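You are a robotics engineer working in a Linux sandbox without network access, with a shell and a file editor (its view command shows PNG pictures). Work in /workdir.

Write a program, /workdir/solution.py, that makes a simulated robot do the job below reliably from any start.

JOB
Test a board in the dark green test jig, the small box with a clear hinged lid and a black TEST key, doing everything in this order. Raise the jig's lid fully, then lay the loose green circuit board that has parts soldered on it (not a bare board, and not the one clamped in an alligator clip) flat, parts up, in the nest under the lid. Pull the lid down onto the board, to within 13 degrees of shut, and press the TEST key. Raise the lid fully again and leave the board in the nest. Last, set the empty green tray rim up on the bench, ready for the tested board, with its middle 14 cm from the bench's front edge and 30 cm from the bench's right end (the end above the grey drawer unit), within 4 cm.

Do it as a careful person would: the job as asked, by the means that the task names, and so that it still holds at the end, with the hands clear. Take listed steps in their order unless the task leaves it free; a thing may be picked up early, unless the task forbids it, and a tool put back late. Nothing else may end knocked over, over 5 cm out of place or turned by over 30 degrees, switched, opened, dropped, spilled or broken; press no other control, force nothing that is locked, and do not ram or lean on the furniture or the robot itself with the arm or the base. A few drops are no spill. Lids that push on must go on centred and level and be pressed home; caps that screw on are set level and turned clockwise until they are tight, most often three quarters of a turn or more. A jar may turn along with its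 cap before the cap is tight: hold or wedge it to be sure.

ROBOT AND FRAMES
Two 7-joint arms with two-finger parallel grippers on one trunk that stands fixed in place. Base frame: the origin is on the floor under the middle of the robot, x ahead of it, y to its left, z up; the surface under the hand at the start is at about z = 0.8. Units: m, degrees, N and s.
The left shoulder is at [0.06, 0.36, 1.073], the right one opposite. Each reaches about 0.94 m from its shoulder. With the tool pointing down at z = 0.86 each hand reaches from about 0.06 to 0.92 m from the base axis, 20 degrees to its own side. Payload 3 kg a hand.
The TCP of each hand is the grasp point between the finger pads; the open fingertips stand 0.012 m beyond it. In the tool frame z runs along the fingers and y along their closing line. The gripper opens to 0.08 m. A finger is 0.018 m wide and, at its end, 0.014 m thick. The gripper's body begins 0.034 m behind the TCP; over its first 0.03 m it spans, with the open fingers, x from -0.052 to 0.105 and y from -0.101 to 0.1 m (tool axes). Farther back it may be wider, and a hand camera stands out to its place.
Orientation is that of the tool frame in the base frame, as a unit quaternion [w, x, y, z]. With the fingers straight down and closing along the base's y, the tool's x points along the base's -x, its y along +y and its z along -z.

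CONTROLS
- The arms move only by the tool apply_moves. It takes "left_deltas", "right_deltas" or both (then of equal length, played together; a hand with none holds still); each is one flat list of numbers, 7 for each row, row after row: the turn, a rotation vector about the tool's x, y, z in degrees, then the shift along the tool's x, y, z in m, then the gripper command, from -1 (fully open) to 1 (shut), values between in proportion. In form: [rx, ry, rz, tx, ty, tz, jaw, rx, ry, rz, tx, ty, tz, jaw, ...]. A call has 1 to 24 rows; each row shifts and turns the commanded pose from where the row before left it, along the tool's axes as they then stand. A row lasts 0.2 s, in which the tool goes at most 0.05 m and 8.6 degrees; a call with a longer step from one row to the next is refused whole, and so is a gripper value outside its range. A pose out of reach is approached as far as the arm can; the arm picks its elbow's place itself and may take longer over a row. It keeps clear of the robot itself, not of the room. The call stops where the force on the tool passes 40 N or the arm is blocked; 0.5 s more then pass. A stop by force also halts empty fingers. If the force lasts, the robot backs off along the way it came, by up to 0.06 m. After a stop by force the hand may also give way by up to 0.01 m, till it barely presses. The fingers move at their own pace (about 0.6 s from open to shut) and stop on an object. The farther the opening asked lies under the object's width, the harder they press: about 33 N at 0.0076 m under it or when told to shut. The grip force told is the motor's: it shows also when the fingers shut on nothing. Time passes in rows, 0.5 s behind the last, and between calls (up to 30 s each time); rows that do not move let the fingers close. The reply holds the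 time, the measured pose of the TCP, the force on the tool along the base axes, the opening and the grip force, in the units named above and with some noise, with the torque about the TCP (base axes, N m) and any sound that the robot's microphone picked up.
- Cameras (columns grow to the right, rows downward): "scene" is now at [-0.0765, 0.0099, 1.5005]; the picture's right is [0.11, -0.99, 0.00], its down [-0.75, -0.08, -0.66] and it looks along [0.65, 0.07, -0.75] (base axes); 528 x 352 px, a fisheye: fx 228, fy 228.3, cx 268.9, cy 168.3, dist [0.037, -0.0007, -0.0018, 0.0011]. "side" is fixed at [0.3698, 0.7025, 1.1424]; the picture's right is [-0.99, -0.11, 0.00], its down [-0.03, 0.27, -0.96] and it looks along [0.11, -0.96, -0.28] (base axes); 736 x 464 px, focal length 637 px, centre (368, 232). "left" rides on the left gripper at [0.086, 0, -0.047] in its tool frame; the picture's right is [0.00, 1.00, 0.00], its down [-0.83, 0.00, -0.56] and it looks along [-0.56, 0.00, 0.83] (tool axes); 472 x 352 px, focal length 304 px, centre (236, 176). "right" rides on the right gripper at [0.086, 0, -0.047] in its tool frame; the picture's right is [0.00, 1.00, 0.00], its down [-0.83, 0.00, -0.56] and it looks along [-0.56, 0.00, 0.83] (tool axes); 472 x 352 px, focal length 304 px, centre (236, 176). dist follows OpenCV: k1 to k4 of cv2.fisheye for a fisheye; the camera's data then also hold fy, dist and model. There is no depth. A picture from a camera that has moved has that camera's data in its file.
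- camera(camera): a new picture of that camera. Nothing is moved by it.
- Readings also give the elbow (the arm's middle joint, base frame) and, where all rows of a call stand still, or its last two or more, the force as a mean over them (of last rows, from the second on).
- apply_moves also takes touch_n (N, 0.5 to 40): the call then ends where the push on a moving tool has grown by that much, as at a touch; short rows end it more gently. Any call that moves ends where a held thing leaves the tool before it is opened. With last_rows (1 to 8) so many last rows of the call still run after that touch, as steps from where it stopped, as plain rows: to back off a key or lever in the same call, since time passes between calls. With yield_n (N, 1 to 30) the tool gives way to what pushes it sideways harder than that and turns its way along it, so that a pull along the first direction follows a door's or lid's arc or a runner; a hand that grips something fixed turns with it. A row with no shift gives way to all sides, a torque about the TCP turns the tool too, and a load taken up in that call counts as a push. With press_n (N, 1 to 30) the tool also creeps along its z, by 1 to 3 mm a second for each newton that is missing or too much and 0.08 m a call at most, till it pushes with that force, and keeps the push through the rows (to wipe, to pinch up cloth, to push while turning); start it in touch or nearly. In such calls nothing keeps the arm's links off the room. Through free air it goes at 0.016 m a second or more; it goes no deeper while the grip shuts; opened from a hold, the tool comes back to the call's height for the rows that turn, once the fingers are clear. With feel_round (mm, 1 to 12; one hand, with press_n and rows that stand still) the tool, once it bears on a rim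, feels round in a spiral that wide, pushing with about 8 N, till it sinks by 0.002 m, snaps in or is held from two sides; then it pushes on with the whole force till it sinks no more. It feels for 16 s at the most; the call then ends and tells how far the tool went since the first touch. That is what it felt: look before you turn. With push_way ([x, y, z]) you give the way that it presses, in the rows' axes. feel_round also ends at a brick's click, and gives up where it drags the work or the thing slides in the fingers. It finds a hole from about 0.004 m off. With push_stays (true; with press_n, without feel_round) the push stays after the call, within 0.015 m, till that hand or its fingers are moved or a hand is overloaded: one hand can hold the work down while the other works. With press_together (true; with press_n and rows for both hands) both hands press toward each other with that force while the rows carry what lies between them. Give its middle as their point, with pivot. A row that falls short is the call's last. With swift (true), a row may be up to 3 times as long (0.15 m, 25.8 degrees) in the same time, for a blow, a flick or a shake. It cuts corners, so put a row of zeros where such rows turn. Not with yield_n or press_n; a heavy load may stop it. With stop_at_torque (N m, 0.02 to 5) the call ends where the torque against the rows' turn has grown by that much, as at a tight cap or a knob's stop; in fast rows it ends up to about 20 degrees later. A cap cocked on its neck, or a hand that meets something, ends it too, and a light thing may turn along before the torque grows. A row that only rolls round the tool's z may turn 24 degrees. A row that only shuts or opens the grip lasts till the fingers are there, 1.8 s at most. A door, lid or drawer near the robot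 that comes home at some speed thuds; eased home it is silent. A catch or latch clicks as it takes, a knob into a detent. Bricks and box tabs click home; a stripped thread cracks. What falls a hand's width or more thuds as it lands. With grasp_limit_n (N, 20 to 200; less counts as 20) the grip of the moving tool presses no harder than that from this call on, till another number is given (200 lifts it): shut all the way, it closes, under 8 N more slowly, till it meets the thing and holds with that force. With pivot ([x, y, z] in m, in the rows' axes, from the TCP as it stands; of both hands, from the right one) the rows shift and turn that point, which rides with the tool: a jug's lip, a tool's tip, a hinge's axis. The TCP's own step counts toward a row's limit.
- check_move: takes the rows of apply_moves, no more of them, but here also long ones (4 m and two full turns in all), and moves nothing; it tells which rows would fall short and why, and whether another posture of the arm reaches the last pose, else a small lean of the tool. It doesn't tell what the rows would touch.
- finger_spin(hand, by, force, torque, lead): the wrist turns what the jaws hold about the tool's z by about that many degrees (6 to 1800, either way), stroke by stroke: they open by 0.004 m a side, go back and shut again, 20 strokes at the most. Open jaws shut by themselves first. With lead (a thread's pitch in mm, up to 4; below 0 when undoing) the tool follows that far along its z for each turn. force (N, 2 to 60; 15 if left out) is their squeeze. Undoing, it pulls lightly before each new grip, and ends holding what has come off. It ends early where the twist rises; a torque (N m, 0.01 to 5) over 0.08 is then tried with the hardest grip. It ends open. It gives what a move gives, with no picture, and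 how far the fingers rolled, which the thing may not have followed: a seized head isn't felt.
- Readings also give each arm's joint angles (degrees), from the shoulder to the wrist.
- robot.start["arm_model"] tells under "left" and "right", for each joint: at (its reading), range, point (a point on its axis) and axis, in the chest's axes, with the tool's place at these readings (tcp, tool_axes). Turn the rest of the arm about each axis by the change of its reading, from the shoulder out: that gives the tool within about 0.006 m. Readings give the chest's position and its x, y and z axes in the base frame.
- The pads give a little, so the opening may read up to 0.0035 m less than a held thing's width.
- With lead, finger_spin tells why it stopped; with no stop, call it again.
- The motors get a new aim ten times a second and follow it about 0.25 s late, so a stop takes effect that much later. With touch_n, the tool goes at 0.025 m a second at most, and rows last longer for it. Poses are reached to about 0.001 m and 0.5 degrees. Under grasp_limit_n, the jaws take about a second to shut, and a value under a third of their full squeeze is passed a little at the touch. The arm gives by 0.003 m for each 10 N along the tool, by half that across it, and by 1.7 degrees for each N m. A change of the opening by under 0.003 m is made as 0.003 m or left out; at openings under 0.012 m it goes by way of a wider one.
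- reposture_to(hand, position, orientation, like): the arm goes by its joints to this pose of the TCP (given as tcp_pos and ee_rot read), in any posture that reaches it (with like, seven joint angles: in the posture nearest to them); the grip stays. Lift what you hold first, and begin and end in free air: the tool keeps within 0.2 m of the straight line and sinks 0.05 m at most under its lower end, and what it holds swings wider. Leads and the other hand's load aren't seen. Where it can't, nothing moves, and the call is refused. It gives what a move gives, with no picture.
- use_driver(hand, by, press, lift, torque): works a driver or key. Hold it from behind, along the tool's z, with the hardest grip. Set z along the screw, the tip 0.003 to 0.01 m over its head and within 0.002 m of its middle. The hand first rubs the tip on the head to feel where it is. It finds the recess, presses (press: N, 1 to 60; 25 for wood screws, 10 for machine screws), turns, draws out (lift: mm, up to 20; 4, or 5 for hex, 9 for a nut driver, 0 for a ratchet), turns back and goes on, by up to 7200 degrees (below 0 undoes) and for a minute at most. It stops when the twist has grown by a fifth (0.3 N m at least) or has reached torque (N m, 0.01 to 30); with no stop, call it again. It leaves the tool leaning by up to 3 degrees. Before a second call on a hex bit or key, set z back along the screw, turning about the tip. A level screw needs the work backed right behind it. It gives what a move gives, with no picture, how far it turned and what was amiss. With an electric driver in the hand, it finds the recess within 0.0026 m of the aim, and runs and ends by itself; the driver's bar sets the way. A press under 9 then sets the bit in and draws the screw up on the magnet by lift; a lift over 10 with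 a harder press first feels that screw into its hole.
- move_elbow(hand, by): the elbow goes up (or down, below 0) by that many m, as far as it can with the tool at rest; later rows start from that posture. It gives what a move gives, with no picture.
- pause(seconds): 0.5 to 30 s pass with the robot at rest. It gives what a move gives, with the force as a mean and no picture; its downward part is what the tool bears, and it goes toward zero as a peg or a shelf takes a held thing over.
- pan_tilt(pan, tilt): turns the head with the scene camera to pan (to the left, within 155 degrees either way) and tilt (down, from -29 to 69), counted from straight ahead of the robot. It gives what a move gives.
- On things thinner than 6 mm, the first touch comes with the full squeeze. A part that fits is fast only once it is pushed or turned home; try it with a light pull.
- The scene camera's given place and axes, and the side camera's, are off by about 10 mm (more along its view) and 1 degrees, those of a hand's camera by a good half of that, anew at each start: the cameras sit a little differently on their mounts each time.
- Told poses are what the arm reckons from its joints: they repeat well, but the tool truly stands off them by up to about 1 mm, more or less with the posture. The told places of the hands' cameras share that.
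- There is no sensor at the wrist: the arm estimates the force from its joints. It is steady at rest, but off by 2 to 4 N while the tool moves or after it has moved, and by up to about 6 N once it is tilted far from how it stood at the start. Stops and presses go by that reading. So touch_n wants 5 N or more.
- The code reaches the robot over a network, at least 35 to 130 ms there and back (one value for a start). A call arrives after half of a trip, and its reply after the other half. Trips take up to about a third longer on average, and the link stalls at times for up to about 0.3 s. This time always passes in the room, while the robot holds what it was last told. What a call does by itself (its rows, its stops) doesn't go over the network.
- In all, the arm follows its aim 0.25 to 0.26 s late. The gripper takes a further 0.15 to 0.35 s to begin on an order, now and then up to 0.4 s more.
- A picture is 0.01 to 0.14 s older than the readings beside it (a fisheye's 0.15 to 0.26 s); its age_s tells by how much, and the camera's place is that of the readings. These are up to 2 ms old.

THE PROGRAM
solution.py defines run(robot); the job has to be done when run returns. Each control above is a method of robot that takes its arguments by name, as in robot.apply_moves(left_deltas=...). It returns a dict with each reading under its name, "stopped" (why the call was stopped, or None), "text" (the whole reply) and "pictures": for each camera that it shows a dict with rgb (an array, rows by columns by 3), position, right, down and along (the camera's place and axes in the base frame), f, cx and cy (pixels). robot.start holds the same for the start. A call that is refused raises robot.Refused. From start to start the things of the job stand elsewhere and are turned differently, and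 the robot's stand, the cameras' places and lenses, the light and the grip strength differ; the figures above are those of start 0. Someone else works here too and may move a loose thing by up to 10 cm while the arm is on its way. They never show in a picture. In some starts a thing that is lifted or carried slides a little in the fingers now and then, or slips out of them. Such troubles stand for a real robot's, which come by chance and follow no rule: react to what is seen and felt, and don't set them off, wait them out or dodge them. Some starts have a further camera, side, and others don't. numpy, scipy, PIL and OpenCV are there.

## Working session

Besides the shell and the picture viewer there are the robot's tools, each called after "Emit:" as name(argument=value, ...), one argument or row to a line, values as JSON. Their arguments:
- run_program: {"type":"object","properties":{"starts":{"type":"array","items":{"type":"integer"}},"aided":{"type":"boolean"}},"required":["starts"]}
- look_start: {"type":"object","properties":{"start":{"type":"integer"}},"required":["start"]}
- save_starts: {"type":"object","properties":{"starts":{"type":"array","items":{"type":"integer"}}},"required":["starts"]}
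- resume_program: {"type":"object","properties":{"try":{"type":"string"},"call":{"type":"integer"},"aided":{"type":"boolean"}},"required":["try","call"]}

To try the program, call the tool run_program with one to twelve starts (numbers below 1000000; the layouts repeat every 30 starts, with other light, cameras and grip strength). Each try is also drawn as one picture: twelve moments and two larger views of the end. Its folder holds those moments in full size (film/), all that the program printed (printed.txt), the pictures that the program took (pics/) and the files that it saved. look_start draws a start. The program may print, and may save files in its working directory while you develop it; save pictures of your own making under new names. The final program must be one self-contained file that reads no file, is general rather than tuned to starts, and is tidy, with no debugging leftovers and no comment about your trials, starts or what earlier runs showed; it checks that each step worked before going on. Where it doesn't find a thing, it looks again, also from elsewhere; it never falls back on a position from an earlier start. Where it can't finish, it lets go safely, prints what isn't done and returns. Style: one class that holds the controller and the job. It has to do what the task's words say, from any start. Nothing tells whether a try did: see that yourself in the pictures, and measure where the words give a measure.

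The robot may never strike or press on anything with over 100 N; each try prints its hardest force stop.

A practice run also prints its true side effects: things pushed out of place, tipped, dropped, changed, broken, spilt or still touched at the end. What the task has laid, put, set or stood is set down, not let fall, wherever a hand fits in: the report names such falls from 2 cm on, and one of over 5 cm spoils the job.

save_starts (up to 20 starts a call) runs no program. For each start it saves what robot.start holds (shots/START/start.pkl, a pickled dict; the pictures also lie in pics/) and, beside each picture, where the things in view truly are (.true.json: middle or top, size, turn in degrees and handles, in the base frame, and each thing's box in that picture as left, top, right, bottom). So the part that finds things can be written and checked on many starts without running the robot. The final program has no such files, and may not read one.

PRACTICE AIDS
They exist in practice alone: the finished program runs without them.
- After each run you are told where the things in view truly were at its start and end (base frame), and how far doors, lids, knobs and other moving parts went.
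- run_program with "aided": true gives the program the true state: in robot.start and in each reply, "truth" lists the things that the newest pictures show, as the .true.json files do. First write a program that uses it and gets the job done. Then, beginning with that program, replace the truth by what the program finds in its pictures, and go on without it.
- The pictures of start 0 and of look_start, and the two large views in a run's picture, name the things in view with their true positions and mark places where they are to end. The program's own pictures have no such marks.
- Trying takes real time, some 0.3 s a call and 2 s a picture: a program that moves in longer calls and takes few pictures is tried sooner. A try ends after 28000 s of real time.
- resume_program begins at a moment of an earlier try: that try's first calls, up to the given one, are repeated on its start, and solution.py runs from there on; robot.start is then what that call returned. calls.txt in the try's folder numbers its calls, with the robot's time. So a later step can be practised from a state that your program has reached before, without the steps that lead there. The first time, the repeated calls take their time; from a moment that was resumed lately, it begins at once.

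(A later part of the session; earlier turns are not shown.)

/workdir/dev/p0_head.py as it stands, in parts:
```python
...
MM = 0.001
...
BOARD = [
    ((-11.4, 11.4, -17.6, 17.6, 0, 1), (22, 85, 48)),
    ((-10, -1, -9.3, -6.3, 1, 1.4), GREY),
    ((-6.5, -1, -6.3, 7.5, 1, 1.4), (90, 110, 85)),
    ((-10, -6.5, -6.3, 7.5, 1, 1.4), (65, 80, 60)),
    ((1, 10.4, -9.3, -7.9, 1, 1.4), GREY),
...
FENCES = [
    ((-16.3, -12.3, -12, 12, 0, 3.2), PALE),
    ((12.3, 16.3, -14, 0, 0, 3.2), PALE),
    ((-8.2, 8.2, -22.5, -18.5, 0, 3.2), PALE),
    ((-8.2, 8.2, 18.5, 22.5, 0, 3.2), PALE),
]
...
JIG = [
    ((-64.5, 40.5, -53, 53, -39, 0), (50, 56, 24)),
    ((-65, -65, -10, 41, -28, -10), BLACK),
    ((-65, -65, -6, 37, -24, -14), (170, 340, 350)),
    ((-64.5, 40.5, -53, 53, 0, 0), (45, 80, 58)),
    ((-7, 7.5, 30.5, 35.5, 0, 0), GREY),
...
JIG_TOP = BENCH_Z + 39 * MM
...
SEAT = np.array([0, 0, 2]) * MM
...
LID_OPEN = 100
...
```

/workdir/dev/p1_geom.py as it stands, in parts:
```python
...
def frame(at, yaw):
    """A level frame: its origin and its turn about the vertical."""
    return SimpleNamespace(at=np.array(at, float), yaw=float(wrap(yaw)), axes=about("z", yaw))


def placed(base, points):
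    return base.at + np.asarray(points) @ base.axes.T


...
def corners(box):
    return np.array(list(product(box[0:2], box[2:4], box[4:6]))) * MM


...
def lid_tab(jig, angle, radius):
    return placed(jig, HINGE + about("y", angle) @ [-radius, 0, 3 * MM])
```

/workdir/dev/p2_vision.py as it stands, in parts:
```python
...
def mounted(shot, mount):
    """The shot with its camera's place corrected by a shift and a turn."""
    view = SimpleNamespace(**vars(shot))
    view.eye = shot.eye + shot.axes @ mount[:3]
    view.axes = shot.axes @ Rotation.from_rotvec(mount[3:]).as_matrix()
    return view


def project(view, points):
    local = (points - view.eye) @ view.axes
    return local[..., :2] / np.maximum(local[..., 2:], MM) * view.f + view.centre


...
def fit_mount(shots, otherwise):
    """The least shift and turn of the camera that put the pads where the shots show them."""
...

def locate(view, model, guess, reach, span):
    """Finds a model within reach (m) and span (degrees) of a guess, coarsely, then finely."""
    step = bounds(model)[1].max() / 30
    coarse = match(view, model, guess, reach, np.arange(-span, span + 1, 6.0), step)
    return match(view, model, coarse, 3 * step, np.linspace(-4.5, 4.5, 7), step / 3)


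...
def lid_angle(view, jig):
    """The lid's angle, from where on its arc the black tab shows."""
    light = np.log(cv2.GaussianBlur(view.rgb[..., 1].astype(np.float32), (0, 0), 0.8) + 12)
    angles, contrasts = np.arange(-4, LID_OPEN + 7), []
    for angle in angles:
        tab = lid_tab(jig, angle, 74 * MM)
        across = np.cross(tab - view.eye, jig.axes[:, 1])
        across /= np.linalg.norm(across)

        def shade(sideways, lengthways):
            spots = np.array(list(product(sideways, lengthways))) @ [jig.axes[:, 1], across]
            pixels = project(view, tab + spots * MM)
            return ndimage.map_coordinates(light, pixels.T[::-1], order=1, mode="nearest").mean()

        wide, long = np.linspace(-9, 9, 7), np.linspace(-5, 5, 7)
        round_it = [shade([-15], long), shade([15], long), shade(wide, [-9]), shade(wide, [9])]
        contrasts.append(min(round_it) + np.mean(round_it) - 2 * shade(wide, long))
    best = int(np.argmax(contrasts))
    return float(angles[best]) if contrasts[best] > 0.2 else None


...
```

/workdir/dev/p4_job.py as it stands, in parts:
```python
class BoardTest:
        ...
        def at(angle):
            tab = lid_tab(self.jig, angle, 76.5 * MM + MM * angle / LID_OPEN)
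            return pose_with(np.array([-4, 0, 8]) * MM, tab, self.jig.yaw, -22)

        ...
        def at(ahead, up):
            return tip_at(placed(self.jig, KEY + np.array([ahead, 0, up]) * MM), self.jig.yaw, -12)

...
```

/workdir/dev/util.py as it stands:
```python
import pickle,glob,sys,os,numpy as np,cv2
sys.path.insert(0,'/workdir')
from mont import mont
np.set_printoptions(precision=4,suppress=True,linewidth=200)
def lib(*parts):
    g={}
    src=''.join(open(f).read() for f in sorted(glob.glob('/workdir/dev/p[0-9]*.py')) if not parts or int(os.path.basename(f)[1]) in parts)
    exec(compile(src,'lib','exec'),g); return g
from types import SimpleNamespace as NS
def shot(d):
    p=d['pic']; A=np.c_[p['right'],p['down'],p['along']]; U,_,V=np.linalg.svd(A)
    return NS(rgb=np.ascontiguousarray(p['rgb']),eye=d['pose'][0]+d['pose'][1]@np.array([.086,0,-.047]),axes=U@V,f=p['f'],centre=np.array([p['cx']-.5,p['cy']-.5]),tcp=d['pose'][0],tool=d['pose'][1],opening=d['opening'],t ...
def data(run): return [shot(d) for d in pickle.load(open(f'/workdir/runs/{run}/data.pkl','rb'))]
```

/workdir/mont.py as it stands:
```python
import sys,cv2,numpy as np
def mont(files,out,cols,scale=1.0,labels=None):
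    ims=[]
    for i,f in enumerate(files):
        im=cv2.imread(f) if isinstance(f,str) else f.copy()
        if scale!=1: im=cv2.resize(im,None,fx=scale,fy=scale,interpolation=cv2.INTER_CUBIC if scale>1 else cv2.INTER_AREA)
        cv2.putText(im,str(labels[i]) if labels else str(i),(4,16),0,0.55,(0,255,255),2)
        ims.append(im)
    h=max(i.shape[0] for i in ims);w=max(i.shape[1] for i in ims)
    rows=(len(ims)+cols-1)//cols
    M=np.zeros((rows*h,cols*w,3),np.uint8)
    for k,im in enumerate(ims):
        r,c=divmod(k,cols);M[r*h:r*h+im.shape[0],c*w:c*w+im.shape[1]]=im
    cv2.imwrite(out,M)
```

```bash
cd /workdir; cat > lg.sh <<'E'
#!/bin/bash
# lg.sh RUN [from] [to]
sed 's/ q\[[^]]*\]//; s/  */ /g; s/\[ /[/g' /workdir/runs/$1/log.txt | cut -c1-${W:-190} | sed -n "${2:-1},${3:-100000}p"
E
chmod +x lg.sh; ./lg.sh 012_start1
```

```text
> find_jig 
 #1 t3 apply l 0.4000 0.4807 1.1000 [0 0 0] o79.9/0 F[1 0 -3] 
 #2 t5 apply r 0.5119 -0.2601 1.0741 [0 14 0] o79.9/0 F[0 0 1] 
 #3 cam right i=2 B=[0.69, 0.2, 0.805] y-90.0 t0 N=[0.696, -0.11, 0.841] y-90.0 t L=-0.0 T=[0.483, -0.049, 0.807] y-53.0 t0
 #4 t7 apply r 0.4312 -0.0800 1.0719 [0 14 0] o79.9/0 F[1 0 1] 
 #5 cam right i=3 B=[0.69, 0.2, 0.805] y-90.0 t0 N=[0.696, -0.11, 0.841] y-90.0 t L=-0.0 T=[0.483, -0.049, 0.807] y-53.0 t0
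 #6 t9 apply r 0.5679 -0.0999 1.0688 [0 18 0] o79.9/0 F[2 0 1] 
 #7 cam right i=4 B=[0.69, 0.2, 0.805] y-90.0 t0 N=[0.696, -0.11, 0.841] y-90.0 t L=-0.0 T=[0.483, -0.049, 0.807] y-53.0 t0
 < sightings [<0.6969 -0.1106 0.8390 y-0.3 s0.62>]
> swing_lid 100
 > inspect_jig 
 #8 t16 apply r 0.7143 -0.1112 0.9741 [0 13 0] o79.9/0 F[2 0 1] 
 #9 cam right i=5 B=[0.69, 0.2, 0.805] y-90.0 t0 N=[0.696, -0.11, 0.841] y-90.0 t L=-0.0 T=[0.483, -0.049, 0.807] y-53.0 t0
 < inspect_jig view
 < lid_angle -4.0000
 #10 t19 apply r 0.6385 -0.1101 0.8890 [0 -22 0] o40.0/0 F[-1 -1 0] 
 #11 t20 apply r 0.6486 -0.1099 0.8596 [0 -22 0] o40.0/0 F[-1 -2 0] {'touch_n': 10} 
 #12 t23 apply r 0.6493 -0.1098 0.8596 [0 -22 0] o23.8/5 F[0 -1 0] 
 #13 t28 apply r 0.7421 -0.1100 0.9338 [0 -22 0] o24.1/5 F[-3 -2 2] 
 #14 t29 apply r 0.7425 -0.1100 0.9326 [0 -22 0] o40.0/0 F[-2 -1 -1] 
 #15 t30 apply r 0.7330 -0.1106 0.9628 [0 -22 0] o40.0/0 F[0 0 -1] 
 > inspect_jig 
 #16 t32 apply r 0.7137 -0.1095 0.9739 [0 14 0] o79.9/0 F[1 -1 1] 
 #17 cam right i=6 B=[0.69, 0.2, 0.805] y-90.0 t0 N=[0.697, -0.11, 0.841] y-90.0 t L=99.4 T=[0.483, -0.049, 0.807] y-53.0 t0
 < inspect_jig view
 < lid_angle 98.0000
< swing_lid view
> board_on_jig view
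 match1 4 <0.6971 -0.1104 0.8390 y-0.0 s0.92> d=[0.3 -0. ]
< board_on_jig None
> find_board 
 #18 t37 apply r 0.3977 -0.4777 1.1005 [0 0 0] o79.9/0 F[1 0 0] 
 #19 t39 apply l 0.4313 0.3399 1.0730 [0 14 0] o79.9/0 F[1 0 -1] 
 #20 cam left i=7 B=[0.69, 0.2, 0.805] y-90.0 t0 N=[0.697, -0.11, 0.841] y-90.0 t L=99.4 T=[0.483, -0.049, 0.807] y-53.0 t0
 #21 t42 apply l 0.4719 0.1401 1.0746 [0 14 0] o79.9/0 F[-1 1 -2] 
 #22 cam left i=8 B=[0.69, 0.2, 0.805] y-90.0 t0 N=[0.697, -0.11, 0.841] y-90.0 t L=99.4 T=[0.483, -0.049, 0.807] y-53.0 t0
 #23 t44 apply l 0.5699 0.2505 1.0708 [0 16 0] o79.9/0 F[1 -1 -1] 
 #24 cam left i=9 B=[0.69, 0.2, 0.805] y-90.0 t0 N=[0.697, -0.11, 0.841] y-90.0 t L=99.4 T=[0.483, -0.049, 0.807] y-53.0 t0
 < sightings [<0.6906 0.2011 0.8020 y-0.1 s0.72>,<0.6909 0.2015 0.8020 y-0.0 s0.72>,<0.6912 0.2007 0.8020 y-0.8 s0.71>]
< find_board <0.6906 0.2011 0.8020 y-0.1 s0.72>
> map_room <0.6906 0.2011 0.8020 y-0.1 s0.72>
 #26 t49 apply l 0.6345 0.2913 1.0737 [-50 2 0] o79.9/0 F[-1 1 -2] 
 #27 cam left i=10 B=[0.69, 0.2, 0.805] y-90.0 t0 N=[0.697, -0.11, 0.841] y-90.0 t L=99.4 T=[0.483, -0.049, 0.807] y-53.0 t0
 #29 t53 apply l 0.7032 0.2005 1.0197 [0 20 0] o79.9/0 F[-1 0 -2] 
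 #30 cam left i=11 B=[0.69, 0.2, 0.805] y-90.0 t0 N=[0.697, -0.11, 0.841] y-90.0 t L=99.4 T=[0.483, -0.049, 0.807] y-53.0 t0
 #32 t56 apply l 0.6630 0.1440 1.0375 [50 6 0] o79.9/0 F[-1 -1 -3] 
 #33 cam left i=12 B=[0.69, 0.2, 0.805] y-90.0 t0 N=[0.697, -0.11, 0.841] y-90.0 t L=99.4 T=[0.483, -0.049, 0.807] y-53.0 t0
 #35 t59 apply l 0.6802 0.0306 1.0178 [80 -14 0] o79.9/0 F[-1 -1 -2] 
 #36 cam left i=13 B=[0.69, 0.2, 0.805] y-90.0 t0 N=[0.697, -0.11, 0.841] y-90.0 t L=99.4 T=[0.483, -0.049, 0.807] y-53.0 t0
> seat_board <0.6906 0.2011 0.8020 y-0.1 s0.72>
 > plan_grasp <0.6906 0.2011 0.8020 y-0.1 s0.72> {} []
 < plan_grasp grasp('edges', 90, 20) left direct=False goal=<0.5300 0.1700 0.8000 y-0.0>
 > refind_board left <0.6906 0.2011 0.8020 y-0.1 s0.72>
 #39 t65 apply l 0.7018 0.2012 0.9127 [0 17 0] o79.9/0 F[-3 0 -2] 
 #40 cam left i=14 B=[0.69, 0.2, 0.805] y-90.0 t0 N=[0.697, -0.11, 0.841] y-90.0 t L=99.4 T=[0.483, -0.049, 0.807] y-53.0 t0
 < refind_board <0.6901 0.1998 0.8020 y0.2 s0.77>
 > plan_grasp <0.6901 0.1998 0.8020 y0.2 s0.77> [left] []
 < plan_grasp grasp('edges', 90, 20) left direct=False goal=<0.5300 0.1700 0.8000 y-0.0>
 > pick_board <0.6901 0.1998 0.8020 y0.2 s0.77> grasp('edges', 90, 20) left direct=False goal=<0.5300 0.1700 0.8000 y-0.0>
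 #42 t70 apply l 0.6902 0.1920 0.9059 [90 20 0] o36.4/0 F[0 0 -1] 
 #43 t73 apply l 0.6905 0.1910 0.8384 [90 20 0] o36.4/0 F[-1 1 0] {'touch_n': 12} 
 #44 cam left i=15 B=[0.69, 0.2, 0.805] y-90.0 t0 N=[0.697, -0.11, 0.841] y-90.0 t L=99.4 T=[0.483, -0.049, 0.807] y-53.0 t0
 < triangulate [[0.6902 0.1999 0.8019],0.0003]
 #45 t74 apply l 0.6903 0.1917 0.8212 [91 20 0] o36.4/0 F[1 1 1] 
 > touch_down left [0.6903 0.1915 0.8162 90.2484 20. 0. ] 0.0050
 #46 t76 apply l 0.6901 0.1917 0.8177 [91 20 0] o36.4/0 F[-1 1 0] {'touch_n': 5} STOP stopped in row 5 (left hand): the force on the tool changed by as much as was asked; the c 
 < touch_down 0.0015
 #47 t76 apply l 0.6901 0.1914 0.8177 [90 20 0] o36.4/0 F[0 2 2] 
 #48 t77 apply l 0.6902 0.1913 0.8177 [90 20 0] o21.6/22 F[0 1 1] 
 < pick_board <0.6902 0.1999 0.8019 y0.1>
 > put_board <0.6902 0.1999 0.8019 y0.1> grasp('edges', 90, 20) left direct=False goal=<0.5300 0.1700 0.8000 y-0.0>
 > carry left [0.53 0.1614 0.8238 89.9989 19.8705 -0.1549] arr
 #49 t81 apply l 0.5303 0.1605 0.8318 [90 20 0] o21.6/22 F[0 -1 -3] 
 #50 t82 apply l 0.5304 0.1611 0.8202 [90 20 0] o21.6/21 F[-1 0 -1] 
 #51 t83 apply l 0.5304 0.1612 0.8203 [90 20 0] o21.6/22 F[-1 0 -1] 
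 #52 t84 apply l 0.5297 0.1618 0.8191 [90 20 -1] o21.6/21 F[1 0 0] 
 #53 t85 apply l 0.5297 0.1620 0.8199 [90 20 0] o21.6/22 F[1 0 -1] 
 > touch_down left [0.5297 0.162 0.8158 90. 19.8844 0. ] 0.0060
 #54 t87 apply l 0.5300 0.1615 0.8147 [90 20 0] o21.6/22 F[0 0 0] {'touch_n': 5} STOP stopped in row 5 (left hand): the force on the tool changed by as much as was asked; the c 
 < touch_down -0.0011
 > release left 0.0360
 #55 t88 apply l 0.5300 0.1615 0.8147 [90 20 0] o35.6/0 F[0 0 0] {'grasp_limit_n': 200} 
 #56 t89 apply l 0.5294 0.1617 0.8449 [90 20 0] o35.6/0 F[0 0 -2] 
 < put_board <0.5300 0.1701 0.8000 y0.1>
 > plan_grasp <0.5300 0.1701 0.8000 y0.1> {} []
 #57 t94 apply l 0.3998 0.4799 1.0999 [0 0 0] o35.6/0 F[0 0 -2] 
 #58 t95 repos l 0.4005 0.4800 1.0996 [0 0 0] o35.6/0 F[-1 0 -2] 
 < plan_grasp grasp('socket', 0, -13) right direct=True goal=<0.6971 -0.1104 0.8410 y-0.0>
 > refind_board right <0.5300 0.1701 0.8000 y0.1>
 #61 t100 apply r 0.5409 0.1702 0.9123 [0 16 0] o79.9/0 F[2 -1 1] 
 #62 cam right i=16 B=[0.53, 0.17, 0.802] y-91.0 t0 N=[0.697, -0.11, 0.841] y-90.0 t L=99.4 T=[0.483, -0.049, 0.807] y-53.0 t0
 < refind_board <0.5300 0.1699 0.8000 y-1.4 s0.72>
 > plan_grasp <0.5300 0.1699 0.8000 y-1.4 s0.72> [right] []
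 < plan_grasp grasp('socket', 0, -13) right direct=True goal=<0.6971 -0.1104 0.8410 y-0.0>
 > pick_board <0.5300 0.1699 0.8000 y-1.4 s0.72> grasp('socket', 0, -13) right direct=True goal=<0.6971 -0.1104 0.8410 y-0.0>
 #64 t103 apply r 0.5257 0.1844 0.9059 [-1 -13 0] o14.8/0 F[0 -1 1] 
 #65 t107 apply r 0.5264 0.1843 0.8374 [-1 -13 0] o14.8/0 F[1 -1 0] {'touch_n': 12} 
 #66 cam right i=17 B=[0.53, 0.17, 0.802] y-91.0 t0 N=[0.697, -0.11, 0.841] y-90.0 t L=99.4 T=[0.483, -0.049, 0.807] y-53.0 t0
 < triangulate [[0.5303 0.1701 0.7993],0.0004]
 #67 t108 apply r 0.5271 0.1845 0.8201 [-1 -13 0] o14.8/0 F[0 -1 1] 
 > touch_down right [0.5267 0.1845 0.815 -1.4057 -13. 0. ] 0.0050
 #68 t110 apply r 0.5269 0.1849 0.8160 [-1 -13 0] o14.8/0 F[1 -1 1] {'touch_n': 5} STOP stopped in row 6 (right hand): the force on the tool changed by as much as was asked; the 
 < touch_down 0.0010
 #69 t111 apply r 0.5269 0.1848 0.8161 [-1 -13 0] o6.1/33 F[1 -1 0] {'grasp_limit_n': 20} 
 < pick_board <0.5303 0.1704 0.7993 y-1.4>
 > put_board <0.5303 0.1704 0.7993 y-1.4> grasp('socket', 0, -13) right direct=True goal=<0.6971 -0.1104 0.8410 y-0.0>
 > carry right [0.6934 -0.0961 0.8658 -0.0011 -12.9694 0.1593] arr
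 #70 t117 apply r 0.5667 -0.0265 0.8336 [0 -13 0] o6.1/33 F[0 -1 0] 
 #71 t121 apply r 0.6927 -0.0975 0.8645 [0 -13 0] o6.1/32 F[-1 0 1] 
 #72 cam right i=18 B=[0.696, -0.112, 0.851] y-90.0 t0 N=[0.697, -0.11, 0.841] y-90.0 t L=99.4 T=[0.483, -0.049, 0.807] y-53.0 t0
 match1 1 <0.6968 -0.1104 0.8390 y-0.0 s0.62> d=[-0.3 -0. ]
 #73 t122 apply r 0.6928 -0.0955 0.8628 [0 -13 0] o6.1/33 F[0 0 0] 
 #74 t123 apply r 0.6938 -0.0956 0.8618 [0 -13 0] o6.1/33 F[0 0 0] 
 #75 t124 apply r 0.6925 -0.0967 0.8615 [0 -13 0] o6.1/33 F[1 0 0] 
 #76 t125 apply r 0.6926 -0.0965 0.8617 [0 -13 0] o6.1/33 F[1 0 0] 
 > touch_down right [0.6926 -0.0965 0.8578 0.1036 -12.8576 0.1036] 0.0060
 #77 t126 apply r 0.6933 -0.0959 0.8567 [0 -13 0] o6.1/33 F[0 0 0] {'touch_n': 5} STOP stopped in row 5 (right hand): the force on the tool changed by as much as was asked; the 
 < touch_down -0.0011
 > release right 0.0150
 #78 t128 apply r 0.6934 -0.0959 0.8567 [0 -13 0] o15.1/0 F[0 0 0] {'grasp_limit_n': 200} 
 #79 t129 apply r 0.6935 -0.0963 0.8870 [0 -13 0] o15.1/0 F[0 -1 -1] 
 < put_board <0.6970 -0.1102 0.8000 y0.1>
 > refind_board right <0.6970 -0.1102 0.8000 y0.1>
 > inspect_jig 
 #80 t131 apply r 0.7142 -0.1103 0.9728 [0 13 0] o79.9/0 F[2 -1 2] 
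 #81 cam right i=19 B=[0.697, -0.11, 0.843] y-90.0 t0 N=[0.697, -0.11, 0.841] y-90.0 t L=99.4 T=[0.483, -0.049, 0.807] y-53.0 t0
 < inspect_jig view
 > board_on_jig view
 match1 4 <0.6968 -0.1101 0.8390 y0.0 s0.92> d=[0.1 -0. ]
 < board_on_jig <0.6969 -0.1099 0.8410 y0.4 s0.56>
 < refind_board <0.6969 -0.1099 0.8410 y0.4 s0.56>
> swing_lid 0
 > inspect_jig 
 #82 t132 apply r 0.7143 -0.1104 0.9739 [0 13 0] o79.9/0 F[2 0 1] 
 #83 cam right i=20 B=[0.697, -0.11, 0.843] y-90.0 t0 N=[0.697, -0.11, 0.841] y-90.0 t L=99.4 T=[0.483, -0.049, 0.807] y-53.0 t0
 < inspect_jig view
 < lid_angle 98.0000
 #84 t136 apply r 0.7305 -0.1096 0.9628 [0 -22 0] o40.0/0 F[0 -1 1] 
 #85 t137 apply r 0.7398 -0.1103 0.9336 [0 -22 0] o40.0/0 F[-1 -1 0] {'touch_n': 10} 
 #86 t139 apply r 0.7395 -0.1101 0.9339 [0 -22 0] o23.8/4 F[0 -1 2] 
 #87 t144 apply r 0.6489 -0.1101 0.8634 [0 -22 0] o24.1/5 F[-4 0 1] 
 #88 t145 apply r 0.6499 -0.1103 0.8643 [0 -22 0] o40.0/0 F[0 -1 -1] 
 #89 t146 apply r 0.6402 -0.1112 0.8937 [0 -22 0] o40.0/0 F[0 -1 -1] 
 > inspect_jig 
 #90 t148 apply r 0.7140 -0.1098 0.9737 [0 13 0] o79.9/0 F[0 0 0] 
 #91 cam right i=21 B=[0.697, -0.11, 0.843] y-90.0 t0 N=[0.697, -0.11, 0.841] y-90.0 t L=0.3 T=[0.483, -0.049, 0.807] y-53.0 t0
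 < inspect_jig view
 < lid_angle -4.0000
< swing_lid view
> press_key 
 #92 t152 apply r 0.6099 -0.1440 0.8480 [0 -12 0] o0.0/34 F[0 -1 0] 
 #93 cam right i=22 B=[0.697, -0.11, 0.843] y-90.0 t0 N=[0.697, -0.11, 0.841] y-90.0 t L=0.3 T=[0.483, -0.049, 0.807] y-53.0 t0
 #94 t153 apply r 0.6211 -0.1442 0.8417 [0 -12 0] o3.6/0 F[1 -1 0] STOP stopped in row 3 (right hand): the force on the tool passed its limit at 40 N (the reading 
 #95 t154 apply r 0.6268 -0.1451 0.8406 [0 -12 0] o0.0/0 F[-9 -2 8] 
 #96 t155 apply r 0.6300 -0.1447 0.8403 [0 -12 0] o0.0/1 F[-10 -3 13] 
 #97 t156 apply r 0.6300 -0.1447 0.8403 [0 -12 0] o0.0/0 F[-8 -2 17] 
 #98 t159 apply r 0.6286 -0.1462 0.8246 [-1 -11 0] o0.0/0 F[2 -1 0] 
 #99 t160 apply r 0.6097 -0.1448 0.8476 [0 -12 0] o0.0/0 F[0 -2 -1] 
 #100 cam right i=23 B=[0.714, -0.108, 0.843] y-86.0 t0 N=[0.714, -0.109, 0.841] y-86.0 t L=0.3 T=[0.483, -0.049, 0.807] y-53.0 t0
 #101 t165 pause r 0.6099 -0.1446 0.8478 [0 -12 0] o0.0/0 F[0 0 -1] 
> reopen_jig 
 > swing_lid 100
 > inspect_jig 
 #102 t167 apply r 0.7145 -0.1095 0.9743 [0 13 0] o79.9/0 F[1 0 0] 
 #103 cam right i=24 B=[0.714, -0.108, 0.843] y-86.0 t0 N=[0.714, -0.109, 0.841] y-86.0 t L=0.3 T=[0.483, -0.049, 0.807] y-53.0 t0
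 < inspect_jig view
 < lid_angle -4.0000
 #104 t170 apply r 0.6572 -0.1131 0.8891 [4 -22 0] o40.0/0 F[1 0 0] 
 #105 t172 apply r 0.6670 -0.1121 0.8598 [4 -22 0] o40.0/0 F[-1 0 1] {'touch_n': 10} 
 #106 t174 apply r 0.6670 -0.1122 0.8599 [4 -22 0] o23.8/9 F[-1 0 1] 
 #107 t179 apply r 0.7608 -0.1069 0.9342 [3 -22 0] o23.8/9 F[-1 -3 1] 
 #108 t181 apply r 0.7608 -0.1068 0.9343 [3 -22 0] o40.0/0 F[0 -1 0] 
 #109 t182 apply r 0.7507 -0.1071 0.9621 [3 -22 0] o40.0/0 F[-1 -1 0] 
 > inspect_jig 
 #110 t184 apply r 0.7319 -0.1076 0.9741 [4 13 0] o79.9/0 F[1 -1 0] 
 #111 cam right i=25 B=[0.718, -0.109, 0.843] y-86.0 t0 N=[0.718, -0.11, 0.841] y-86.0 t L=98.2 T=[0.483, -0.049, 0.807] y-53.0 t0
 < inspect_jig view
 < lid_angle 96.0000
 < swing_lid view
 > board_on_jig view
 match1 4 <0.7180 -0.1098 0.8390 y3.6 s0.92> d=[0.1 -0. ]
 < board_on_jig <0.7180 -0.1097 0.8410 y4.3 s0.56>
> set_tray 
 > find_corner 
 #112 t188 apply r 0.3788 -0.3803 1.0457 [0 28 0] o79.9/0 F[1 0 1] 
 #113 cam right i=26 B=[0.718, -0.109, 0.843] y-86.0 t0 N=[0.718, -0.11, 0.841] y-86.0 t L=98.2 T=[0.483, -0.049, 0.807] y-53.0 t0
 < bench_corner [<0.3491 -0.4490 0.8000 y0.5>,True]
 < find_corner <0.3491 -0.4490 0.8000 y0.5>
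 < sightings [<0.4835 -0.0487 0.8000 y126.4 s0.84>,<0.4842 -0.0497 0.8000 y-53.4 s0.83>,<0.4847 -0.0496 0.8000 y-53.6 s0.82>]
 > find_tray <0.4835 -0.0487 0.8000 y126.4 s0.84>
 #115 t192 apply r 0.4706 -0.0494 0.9864 [0 16 0] o79.9/0 F[2 0 1] 
 #116 cam right i=27 B=[0.718, -0.109, 0.843] y-86.0 t0 N=[0.718, -0.11, 0.841] y-86.0 t L=98.2 T=[0.483, -0.049, 0.807] y-53.0 t0
 < sightings [<0.4832 -0.0491 0.8000 y126.9 s0.83>]
 < find_tray <0.4832 -0.0491 0.8000 y126.9 s0.83>
 #117 t196 apply r 0.4545 -0.0103 0.9064 [37 0 0] o24.5/0 F[1 0 1] 
 #118 t199 apply r 0.4541 -0.0100 0.8555 [37 0 0] o24.5/0 F[1 0 1] {'touch_n': 12} 
 #119 cam right i=28 B=[0.718, -0.109, 0.843] y-86.0 t0 N=[0.718, -0.11, 0.841] y-86.0 t L=98.2 T=[0.447, -0.128, 0.807] y-53.0 t0
 > find_tray <0.4832 -0.0491 0.8000 y126.9 s0.83>
 #121 t202 apply r 0.4693 -0.0490 0.9879 [0 16 0] o79.9/0 F[0 -1 0] 
 #122 cam right i=29 B=[0.718, -0.109, 0.843] y-86.0 t0 N=[0.718, -0.11, 0.841] y-86.0 t L=98.2 T=[0.447, -0.128, 0.807] y-53.0 t0
 < sightings [<0.4473 -0.1289 0.8000 y-53.1 s0.86>]
 #124 t204 apply r 0.4334 -0.1295 0.9883 [0 16 0] o79.9/0 F[0 0 1] 
 #125 cam right i=30 B=[0.718, -0.109, 0.843] y-86.0 t0 N=[0.718, -0.11, 0.841] y-86.0 t L=98.2 T=[0.447, -0.128, 0.807] y-53.0 t0
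 < sightings [<0.4465 -0.1288 0.8000 y-52.8 s0.84>]
 < find_tray <0.4465 -0.1288 0.8000 y-52.8 s0.84>
 #126 t208 apply r 0.4162 -0.0895 0.9056 [37 0 0] o24.8/0 F[0 -1 1] 
 #127 t211 apply r 0.4177 -0.0905 0.8558 [37 0 0] o24.8/0 F[1 -1 1] {'touch_n': 12} 
 #128 cam right i=31 B=[0.718, -0.109, 0.843] y-86.0 t0 N=[0.718, -0.11, 0.841] y-86.0 t L=98.2 T=[0.447, -0.128, 0.807] y-53.0 t0
 #129 t214 apply r 0.4174 -0.0900 0.8165 [37 0 0] o24.8/0 F[0 -1 2] {'touch_n': 6} 
 #130 t216 apply r 0.4175 -0.0900 0.8165 [37 0 0] o2.2/44 F[0 -1 2] {'grasp_limit_n': 20} 
 > carry right [0.4574 -0.109 0.8165 37.3411 0.0367 -0.1086] arr
 #131 t218 apply r 0.4571 -0.1092 0.8402 [37 0 0] o2.5/23 F[0 -1 0] 
 > touch_down right [0.4571 -0.1092 0.8165 36.8337 0. 0. ] 0.0050
 #132 t221 apply r 0.4574 -0.1087 0.8162 [37 0 0] o2.5/23 F[0 0 1] {'touch_n': 5} STOP stopped in row 15 (right hand): the force on the tool changed by as much as was asked; the 
 < touch_down -0.0003
 > release right 0.0250
 #133 t222 apply r 0.4574 -0.1087 0.8162 [37 0 0] o25.6/0 F[0 -1 1] {'grasp_limit_n': 200} 
 #134 t224 apply r 0.4573 -0.1089 0.8458 [37 0 0] o25.6/0 F[0 -1 0] 
 > find_tray <0.4864 -0.1475 0.8000 y-52.8>
 #136 t227 apply r 0.4726 -0.1477 0.9876 [0 16 0] o79.6/0 F[1 -1 1] 
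 #137 cam right i=32 B=[0.718, -0.109, 0.843] y-86.0 t0 N=[0.718, -0.11, 0.841] y-86.0 t L=98.2 T=[0.487, -0.147, 0.807] y-53.0 t0
 < sightings [<0.4869 -0.1475 0.8000 y-53.0 s0.84>]
 < find_tray <0.4869 -0.1475 0.8000 y-53.0 s0.84>
> withdraw 
 #138 t231 apply r 0.3997 -0.4803 1.1005 [0 0 0] o79.6/0 F[1 0 0] 
mounts {'left': array([-1.1, 4.5, 9.4, -0.1, -3. , -8.5]), 'right': array([1.8, 0.4, 1.9, 0. , -1.8, -5.9])} cpu 19.515458739
```

View /workdir/runs/012_start1/film.png

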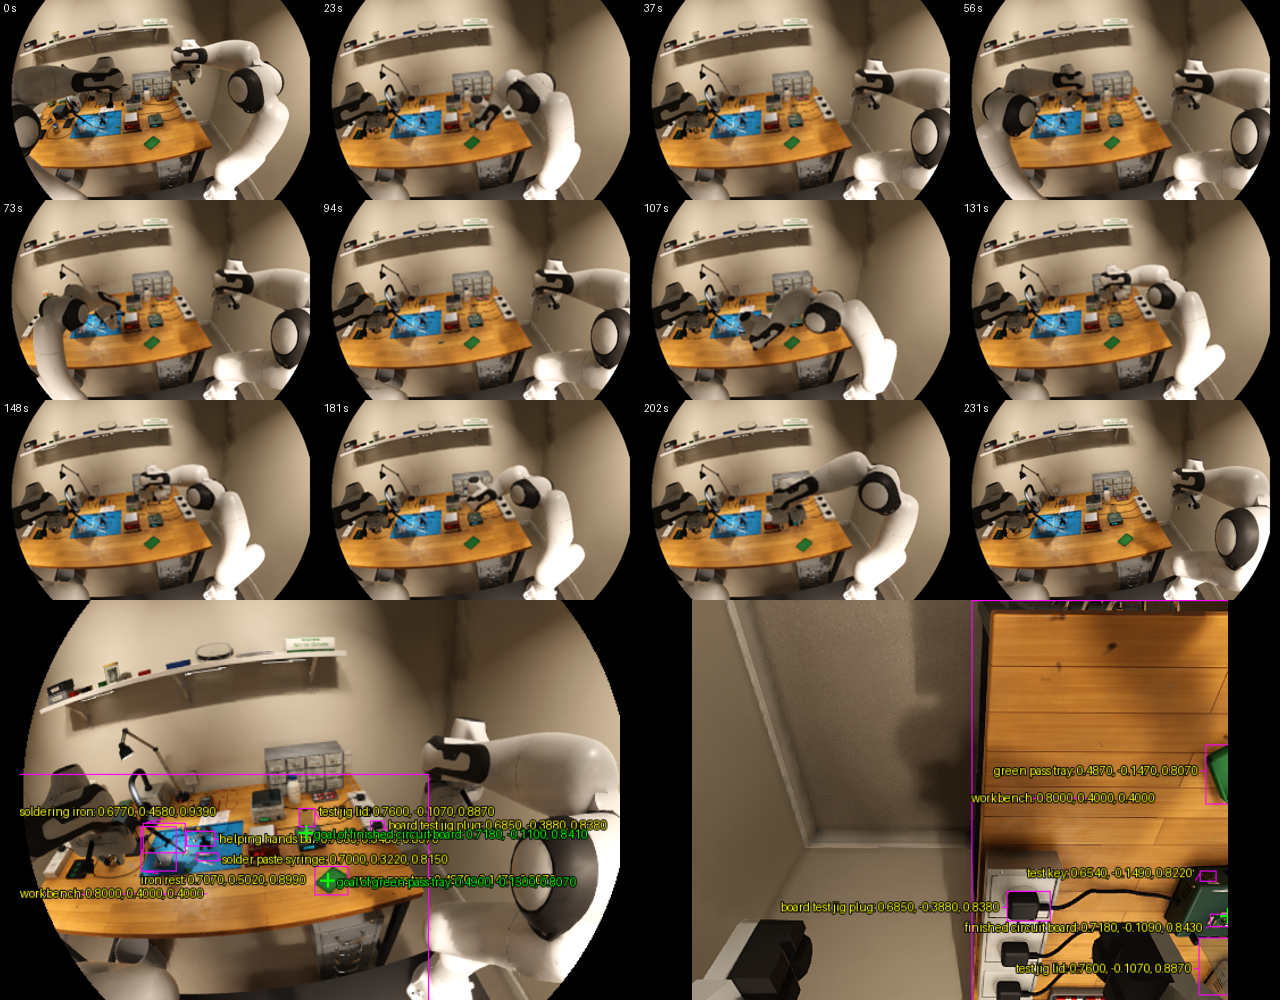

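```bash
cd /workdir; cat >> dev/util.py <<'E'
def load(run):
    d=pickle.load(open(glob.glob(f'/workdir/runs/{run}*/data.pkl')[0],'rb')); return d
def views(run,g):
    d=load(run); last={}
    for s in d['shots']: last[s.hand]=s.mount
    return [g['mounted'](s,last[s.hand]) for s in d['shots']]
def sheet(ims,cols,scale=1,path='/workdir/v/a.png'):
    ims=[cv2.resize(np.ascontiguousarray(i if i.ndim==3 else np.dstack([i]*3)),None,fx=scale,fy=scale,interpolation=cv2.INTER_CUBIC if scale>1 else cv2.INTER_AREA) for i in ims]
    h=max(i.shape[0] for i in ims); w=max(i.shape[1] for i in ims); rows=(len(ims)+cols-1)//cols
    out=np.zeros((h*rows,w*cols,3),np.uint8)
    for k,i in enumerate(ims): out[k//cols*h:k//cols*h+i.shape[0],k%cols*w:k%cols*w+i.shape[1]]=i
    cv2.imwrite(path,out[...,::-1])
E
cat > c11.py <<'E'
from dev.util import *
g=lib(); globals().update(g)
V=views('012_start1',g)
sheet([V[i].rgb for i in (5,6,15,17,18,19,21,22,25)],3,1.1)
E
python c11.py
```

```text
(no output)
```

View /workdir/v/a.png

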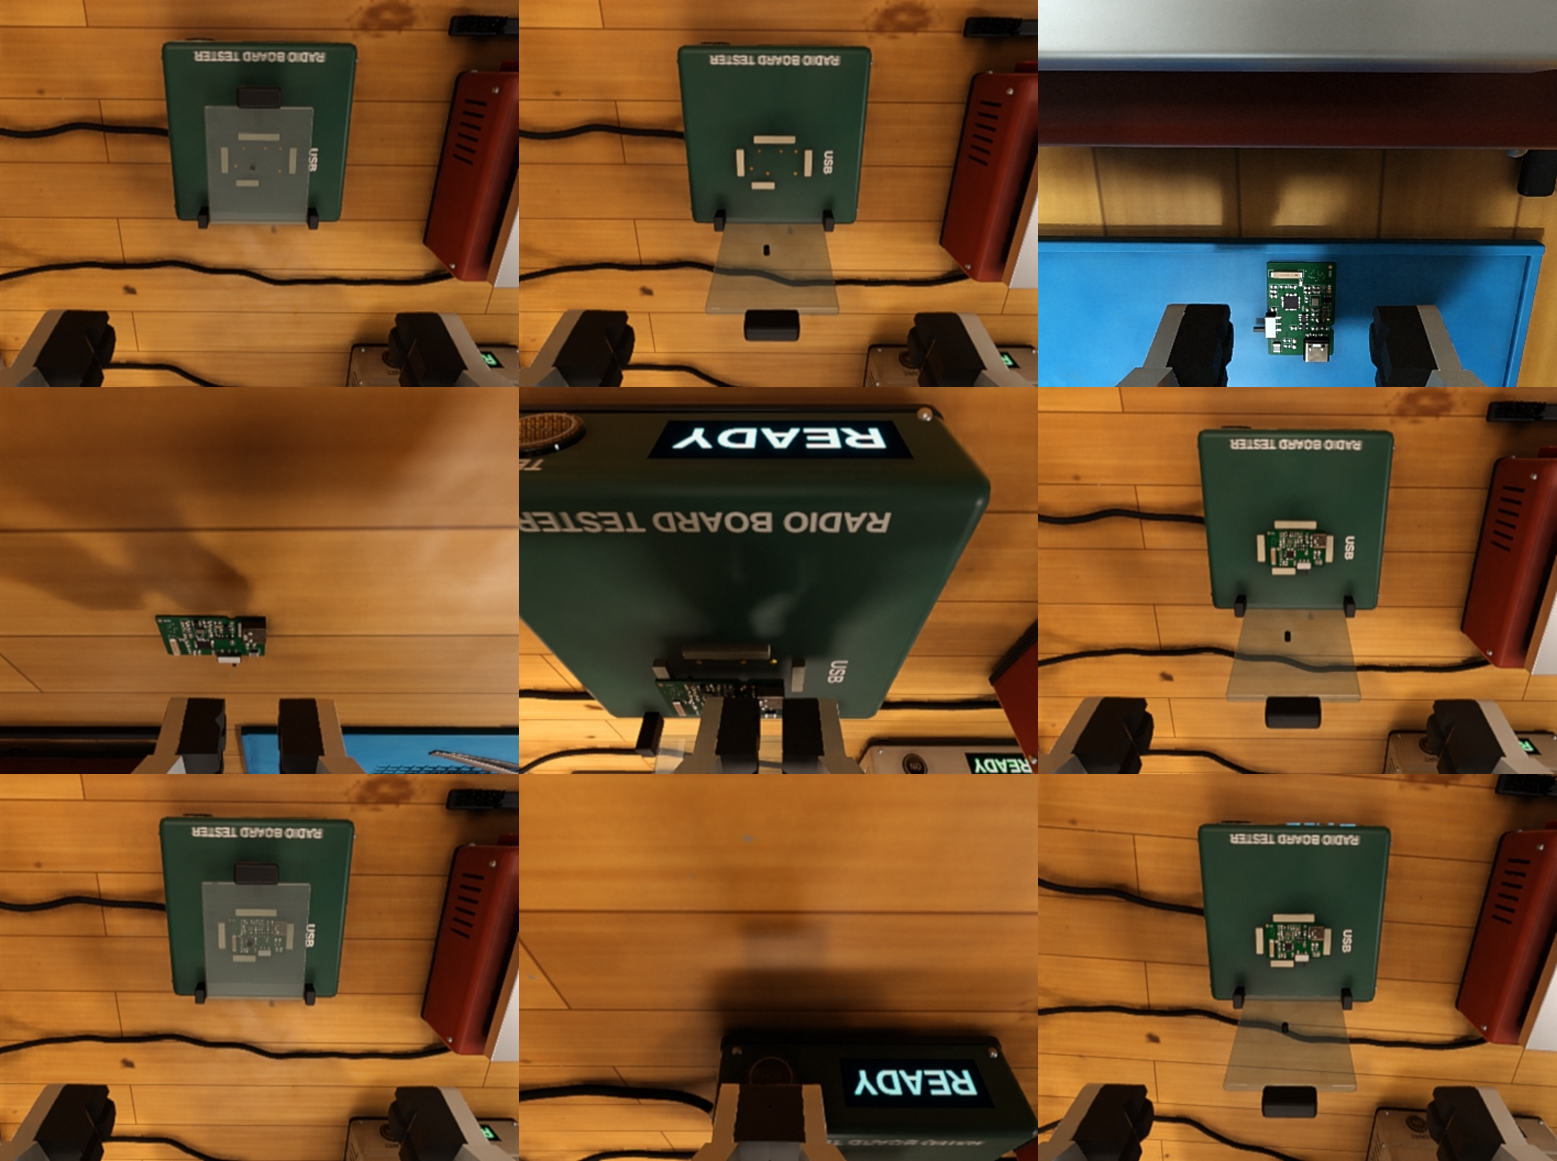

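```bash
cd /workdir; python - <<'E'
p='dev/p2_vision.py'; s=open(p).read()
s=s.replace('''def locate(view, model, guess, reach, span):''','''def locate(view, model, guess, reach, span, covers=()):''')
s=s.replace("np.arange(-span, span + 1, 6.0), step)","np.arange(-span, span + 1, 6.0), step, covers)")
s=s.replace("np.linspace(-4.5, 4.5, 7), step / 3)","np.linspace(-4.5, 4.5, 7), step / 3, covers)")
open(p,'w').write(s)
E
cat > c11.py <<'E'
from dev.util import *
g=lib(); globals().update(g)
V=views('012_start1',g)
f=lambda x:(*np.round(x.at[:2],4).tolist(),round(x.yaw,1),round(x.score,2))
for i in (5,6,19,20,21,24,25):
    v=V[i]; N=np.array(v.truth['test jig nest']['top']); N[2]=JIG_TOP
    j=locate(v,JIG,frame(N,0),.02,12); seat=frame(placed(j,SEAT),j.yaw)
    cov=[placed(j,corners(b)) for b,_ in FENCES]
    print(i,f(j),f(locate(v,BOARD,seat,.012,18)),f(locate(v,BOARD,seat,.012,18,cov)),f(locate(v,BOARD,seat,.055,180)),f(locate(v,BOARD,seat,.055,180,cov)))
    # tab centroid
    a=v.truth['test jig lid']['now']
    c=project(v,lid_tab(j,a,.074)); x,y=np.rint(c).astype(int)
    gimg=cv2.GaussianBlur(v.rgb.max(2).astype(float),(0,0),.7)
    prof=gimg[y-22:y+23,x-8:x+9].mean(1); print(a,np.round(c,1),np.round(prof).astype(int))
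    print('   d/ddeg',np.round(project(v,lid_tab(j,a+1,.074))-c,2),'d/dmm',np.round(project(v,lid_tab(j,a,.075))-c,2))
E
python c11.py
```

```text
5 (0.6957, -0.11, -0.1, 0.77) (0.6986, -0.1154, -19.6, 0.16) (0.6948, -0.1109, 4.4, 0.1) (0.6497, -0.0691, 90.9, 0.46) (0.6497, -0.0691, 90.9, 0.46)
-0.0 [235.1  87.2] [32 32 31 30 29 28 28 27 26 25 24 24 24 24 22 25 32 34 31 30 30 30 30 29 29 30 30 30 30 31 34 36 35 44 61 69 69 68 68 68 69 69 70 70 70]
   d/ddeg [-0.01  0.31] d/dmm [ 0.01 -1.78]
6 (0.6968, -0.1104, 0.0, 0.87) (0.6999, -0.1242, -5.7, 0.26) (0.704, -0.1159, -13.5, 0.1) (0.6507, -0.0695, 90.2, 0.46) (0.6507, -0.0695, 90.2, 0.46)
99.4 [229.3 297.8] [146 144 143 142 126  82  36  15  11  11  11  11  12  11  11  11  11  11  11  11  14  19  26  36  46  47  46  48  50  51  52  54  62  87 133 171 186 188 187 183 179 178 178 171 159]
   d/ddeg [0.02 1.68] d/dmm [-0.04  1.8 ]
19 (0.6966, -0.1101, 0.0, 0.81) (0.6969, -0.1099, 0.4, 0.56) (0.6969, -0.1099, 0.4, 0.64) (0.6504, -0.0693, 90.8, 0.46) (0.6969, -0.1099, 0.5, 0.64)
99.4 [231.4 297.9] [152 150 150 151 136  89  40  17  12  12  12  13  13  13  13  12  12  12  12  13  15  20  26  35  45  49  50  51  52  54  55  56  61  82 127 173 192 193 189 185 186 185 176 165 168]
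   d/ddeg [0.01 1.68] d/dmm [-0.03  1.83]
20 (0.6969, -0.1104, 0.1, 0.81) (0.6972, -0.1102, 0.2, 0.52) (0.6972, -0.1102, 0.4, 0.61) (0.6509, -0.0696, 90.7, 0.45) (0.6972, -0.1102, 0.4, 0.61)
99.4 [231.3 296.3] [136 134 133 135 129  96  50  20  11  10  10  10  10  10  10  10  10   9   9   9  10  14  20  26  37  45  46  44  45  46  47  48  51  63  97 141 164 170 169 166 163 164 164 156 145]
   d/ddeg [0.01 1.67] d/dmm [-0.03  1.8 ]
21 (0.6967, -0.1103, -0.3, 0.77) (0.6969, -0.11, 0.3, 0.48) (0.6969, -0.11, 0.2, 0.54) (0.6508, -0.0692, 90.7, 0.47) (0.6508, -0.0692, 90.7, 0.47)
0.3 [232.5  89.1] [40 39 39 38 37 37 35 34 32 31 30 29 31 33 29 30 36 38 35 33 33 33 33 33 34 34 34 34 35 36 39 42 42 52 68 75 75 75 75 75 75 75 76 76 77]
   d/ddeg [-0.03  0.34] d/dmm [ 0.01 -1.78]
24 (0.7139, -0.1089, 3.8, 0.74) (0.714, -0.1087, 5.0, 0.49) (0.7139, -0.1087, 4.0, 0.51) (0.6639, -0.0711, 92.7, 0.44) (0.6639, -0.0711, 92.7, 0.44)
0.3 [228.5 117.3] [38 38 37 36 35 33 32 30 29 27 26 25 24 25 26 26 31 39 41 38 37 37 37 37 38 38 38 38 39 39 42 45 51 66 79 83 83 82 83 83 83 84 84 84 85]
   d/ddeg [-0.04  0.51] d/dmm [-0.12 -1.66]
25 (0.7179, -0.1098, 3.5, 0.79) (0.718, -0.1097, 4.3, 0.56) (0.7179, -0.1097, 4.5, 0.63) (0.6689, -0.0717, 93.1, 0.44) (0.7179, -0.1097, 4.3, 0.63)
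98.2 [228.  299.9] [142 142 144 150 140  95  43  17  12  12  12  12  12  12  12  12  12  12  12  12  15  20  26  35  45  48  48  50  51  53  54  55  58  72 105 145 163 166 165 163 161 161 162 164 165]
   d/ddeg [0.   1.71] d/dmm [-0.06  1.78]
```

```bash
cd /workdir; python - <<'E'
p='dev/p2_vision.py'; s=open(p).read()
s=s.replace('''    light = np.log(cv2.GaussianBlur(view.rgb[..., 1].astype(np.float32), (0, 0), 0.8) + 12)
''','''    red, green, _ = np.log(cv2.GaussianBlur(view.rgb.astype(np.float32), (0, 0), 0.8) + 12).transpose(2, 0, 1)
    light = green + np.abs(red - green)
''').replace("lid_tab(jig, angle, 74 * MM)","lid_tab(jig, angle, 72.7 * MM)").replace("np.arange(-4, LID_OPEN + 7)","np.arange(-8, LID_OPEN + 7)")
s=s.replace("    return float(angles[best]) if contrasts[best] > 0.2 else None","    print(round(contrasts[best],2),round(max(c for a,c in zip(angles,contrasts) if abs(a-angles[best])>25),2),end=' ')\n    return float(angles[best]) if contrasts[best] > 0.2 else None")
open(p,'w').write(s)
E
cat > c11.py <<'E'
from dev.util import *
g=lib(); globals().update(g)
V=views('012_start1',g)
f=lambda x:(*np.round(x.at[:2],4).tolist(),round(x.yaw,1),round(x.score,2))
out=[(-140,-65,-90,90,0,0),(40,110,-90,90,0,0),(-65,40,-130,-52,0,0),(-65,40,52,130,0,0)]
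def t(v):
    N=np.array(v.truth['test jig nest']['top']); N[2]=JIG_TOP
    j=locate(v,JIG,frame(N,0),.02,12); seat=frame(placed(j,SEAT),j.yaw)
    cov=[placed(j,corners(b)) for b in [b for b,_ in FENCES]+out]
    print(v.truth['test jig lid']['now'],lid_angle(v,j),f(locate(v,BOARD,seat,.012,18,cov)),f(locate(v,BOARD,frame(placed(j,[-.012,0,.001]),0),.045,180,cov)))
for i in (5,6,19,20,21,24,25): t(V[i])
for s in (1,2,8,11,14,20):
    D=data(f'011_start{s}')
    m=fit_mount(D[1:5],None); V=[mounted(d,m) for d in D]
    for i in (6,10,15): t(V[i])
E
python c11.py
```

```text
0.53 0.51 -0.0 -6.0 (0.6948, -0.1109, 4.4, 0.1) (0.688, -0.1458, -75.6, 0.13)
3.22 0.96 99.4 99.0 (0.704, -0.1159, -13.5, 0.1) (0.6931, -0.1487, -78.3, 0.16)
3.22 0.63 99.4 99.0 (0.6969, -0.1099, 0.4, 0.64) (0.6972, -0.1099, 0.5, 0.64)
3.22 0.61 99.4 99.0 (0.6972, -0.1102, 0.4, 0.61) (0.6975, -0.1103, 0.4, 0.61)
0.63 0.32 0.3 -5.0 (0.6969, -0.11, 0.2, 0.54) (0.6535, -0.0693, 82.8, 0.1)
0.55 0.24 0.3 -8.0 (0.7139, -0.1087, 4.0, 0.51) (0.6629, -0.0764, -172.6, 0.17)
3.08 0.39 98.2 98.0 (0.7179, -0.1097, 4.5, 0.63) (0.7183, -0.1097, 4.3, 0.64)
0.6 0.27 -0.0 0.0 (0.6951, -0.1113, 14.9, 0.09) (0.6527, -0.0688, 83.1, 0.08)
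0.7 0.47 -0.0 -8.0 (0.7027, -0.1185, 4.9, 0.13) (0.6509, -0.0715, 82.3, 0.1)
2.08 0.7 99.6 99.0 (0.7041, -0.1206, -10.1, 0.1) (0.6896, -0.0664, -107.6, 0.28)
1.07 0.33 -0.0 -1.0 (0.6572, -0.0661, -1.7, 0.03) (0.5983, -0.0255, 167.1, 0.23)
0.91 0.23 -0.0 -5.0 (0.6521, -0.0692, 3.0, 0.1) (0.6331, -0.0498, 167.1, 0.11)
2.09 0.62 99.8 98.0 (0.6518, -0.0701, -3.0, 0.06) (0.652, -0.0676, -11.8, 0.05)
0.87 0.2 -0.0 -1.0 (0.7011, -0.1704, 3.0, 0.04) (0.7069, -0.1688, -16.4, 0.01)
0.9 0.26 -0.0 -8.0 (0.7025, -0.1671, 6.6, 0.11) (0.6452, -0.1973, -83.4, 0.12)
2.16 0.59 99.0 98.0 (0.7046, -0.1702, -1.0, 0.08) (0.7056, -0.1703, -2.2, 0.08)
0.88 0.32 -0.0 -2.0 (0.5955, -0.1104, 8.0, 0.1) (0.5916, -0.0723, 106.5, 0.27)
0.81 0.37 -0.0 -8.0 (0.6035, -0.1146, 0.7, 0.12) (0.5957, -0.082, -132.0, 0.17)
2.35 0.65 100.0 98.0 (0.6031, -0.1203, -7.3, 0.09) (0.604, -0.1204, -8.5, 0.08)
0.85 0.17 -0.0 0.0 (0.6582, -0.1152, -4.1, 0.04) (0.6421, -0.0722, 106.5, 0.27)
0.85 0.19 -0.0 -6.0 (0.6578, -0.0999, 3.2, 0.21) (0.6547, -0.1186, -22.3, 0.08)
2.5 0.55 99.4 98.0 (0.6543, -0.1192, -3.4, 0.11) (0.6551, -0.1193, -14.1, 0.08)
1.01 0.28 -0.0 -1.0 (0.657, -0.1169, 4.8, 0.04) (0.6632, -0.0692, 99.5, 0.3)
0.85 0.23 -0.0 -3.0 (0.6533, -0.1197, 4.6, 0.17) (0.6339, -0.1037, 164.7, 0.06)
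2.06 0.58 100.0 100.0 (0.653, -0.1202, -6.7, 0.06) (0.6537, -0.1174, -15.4, 0.08)
```

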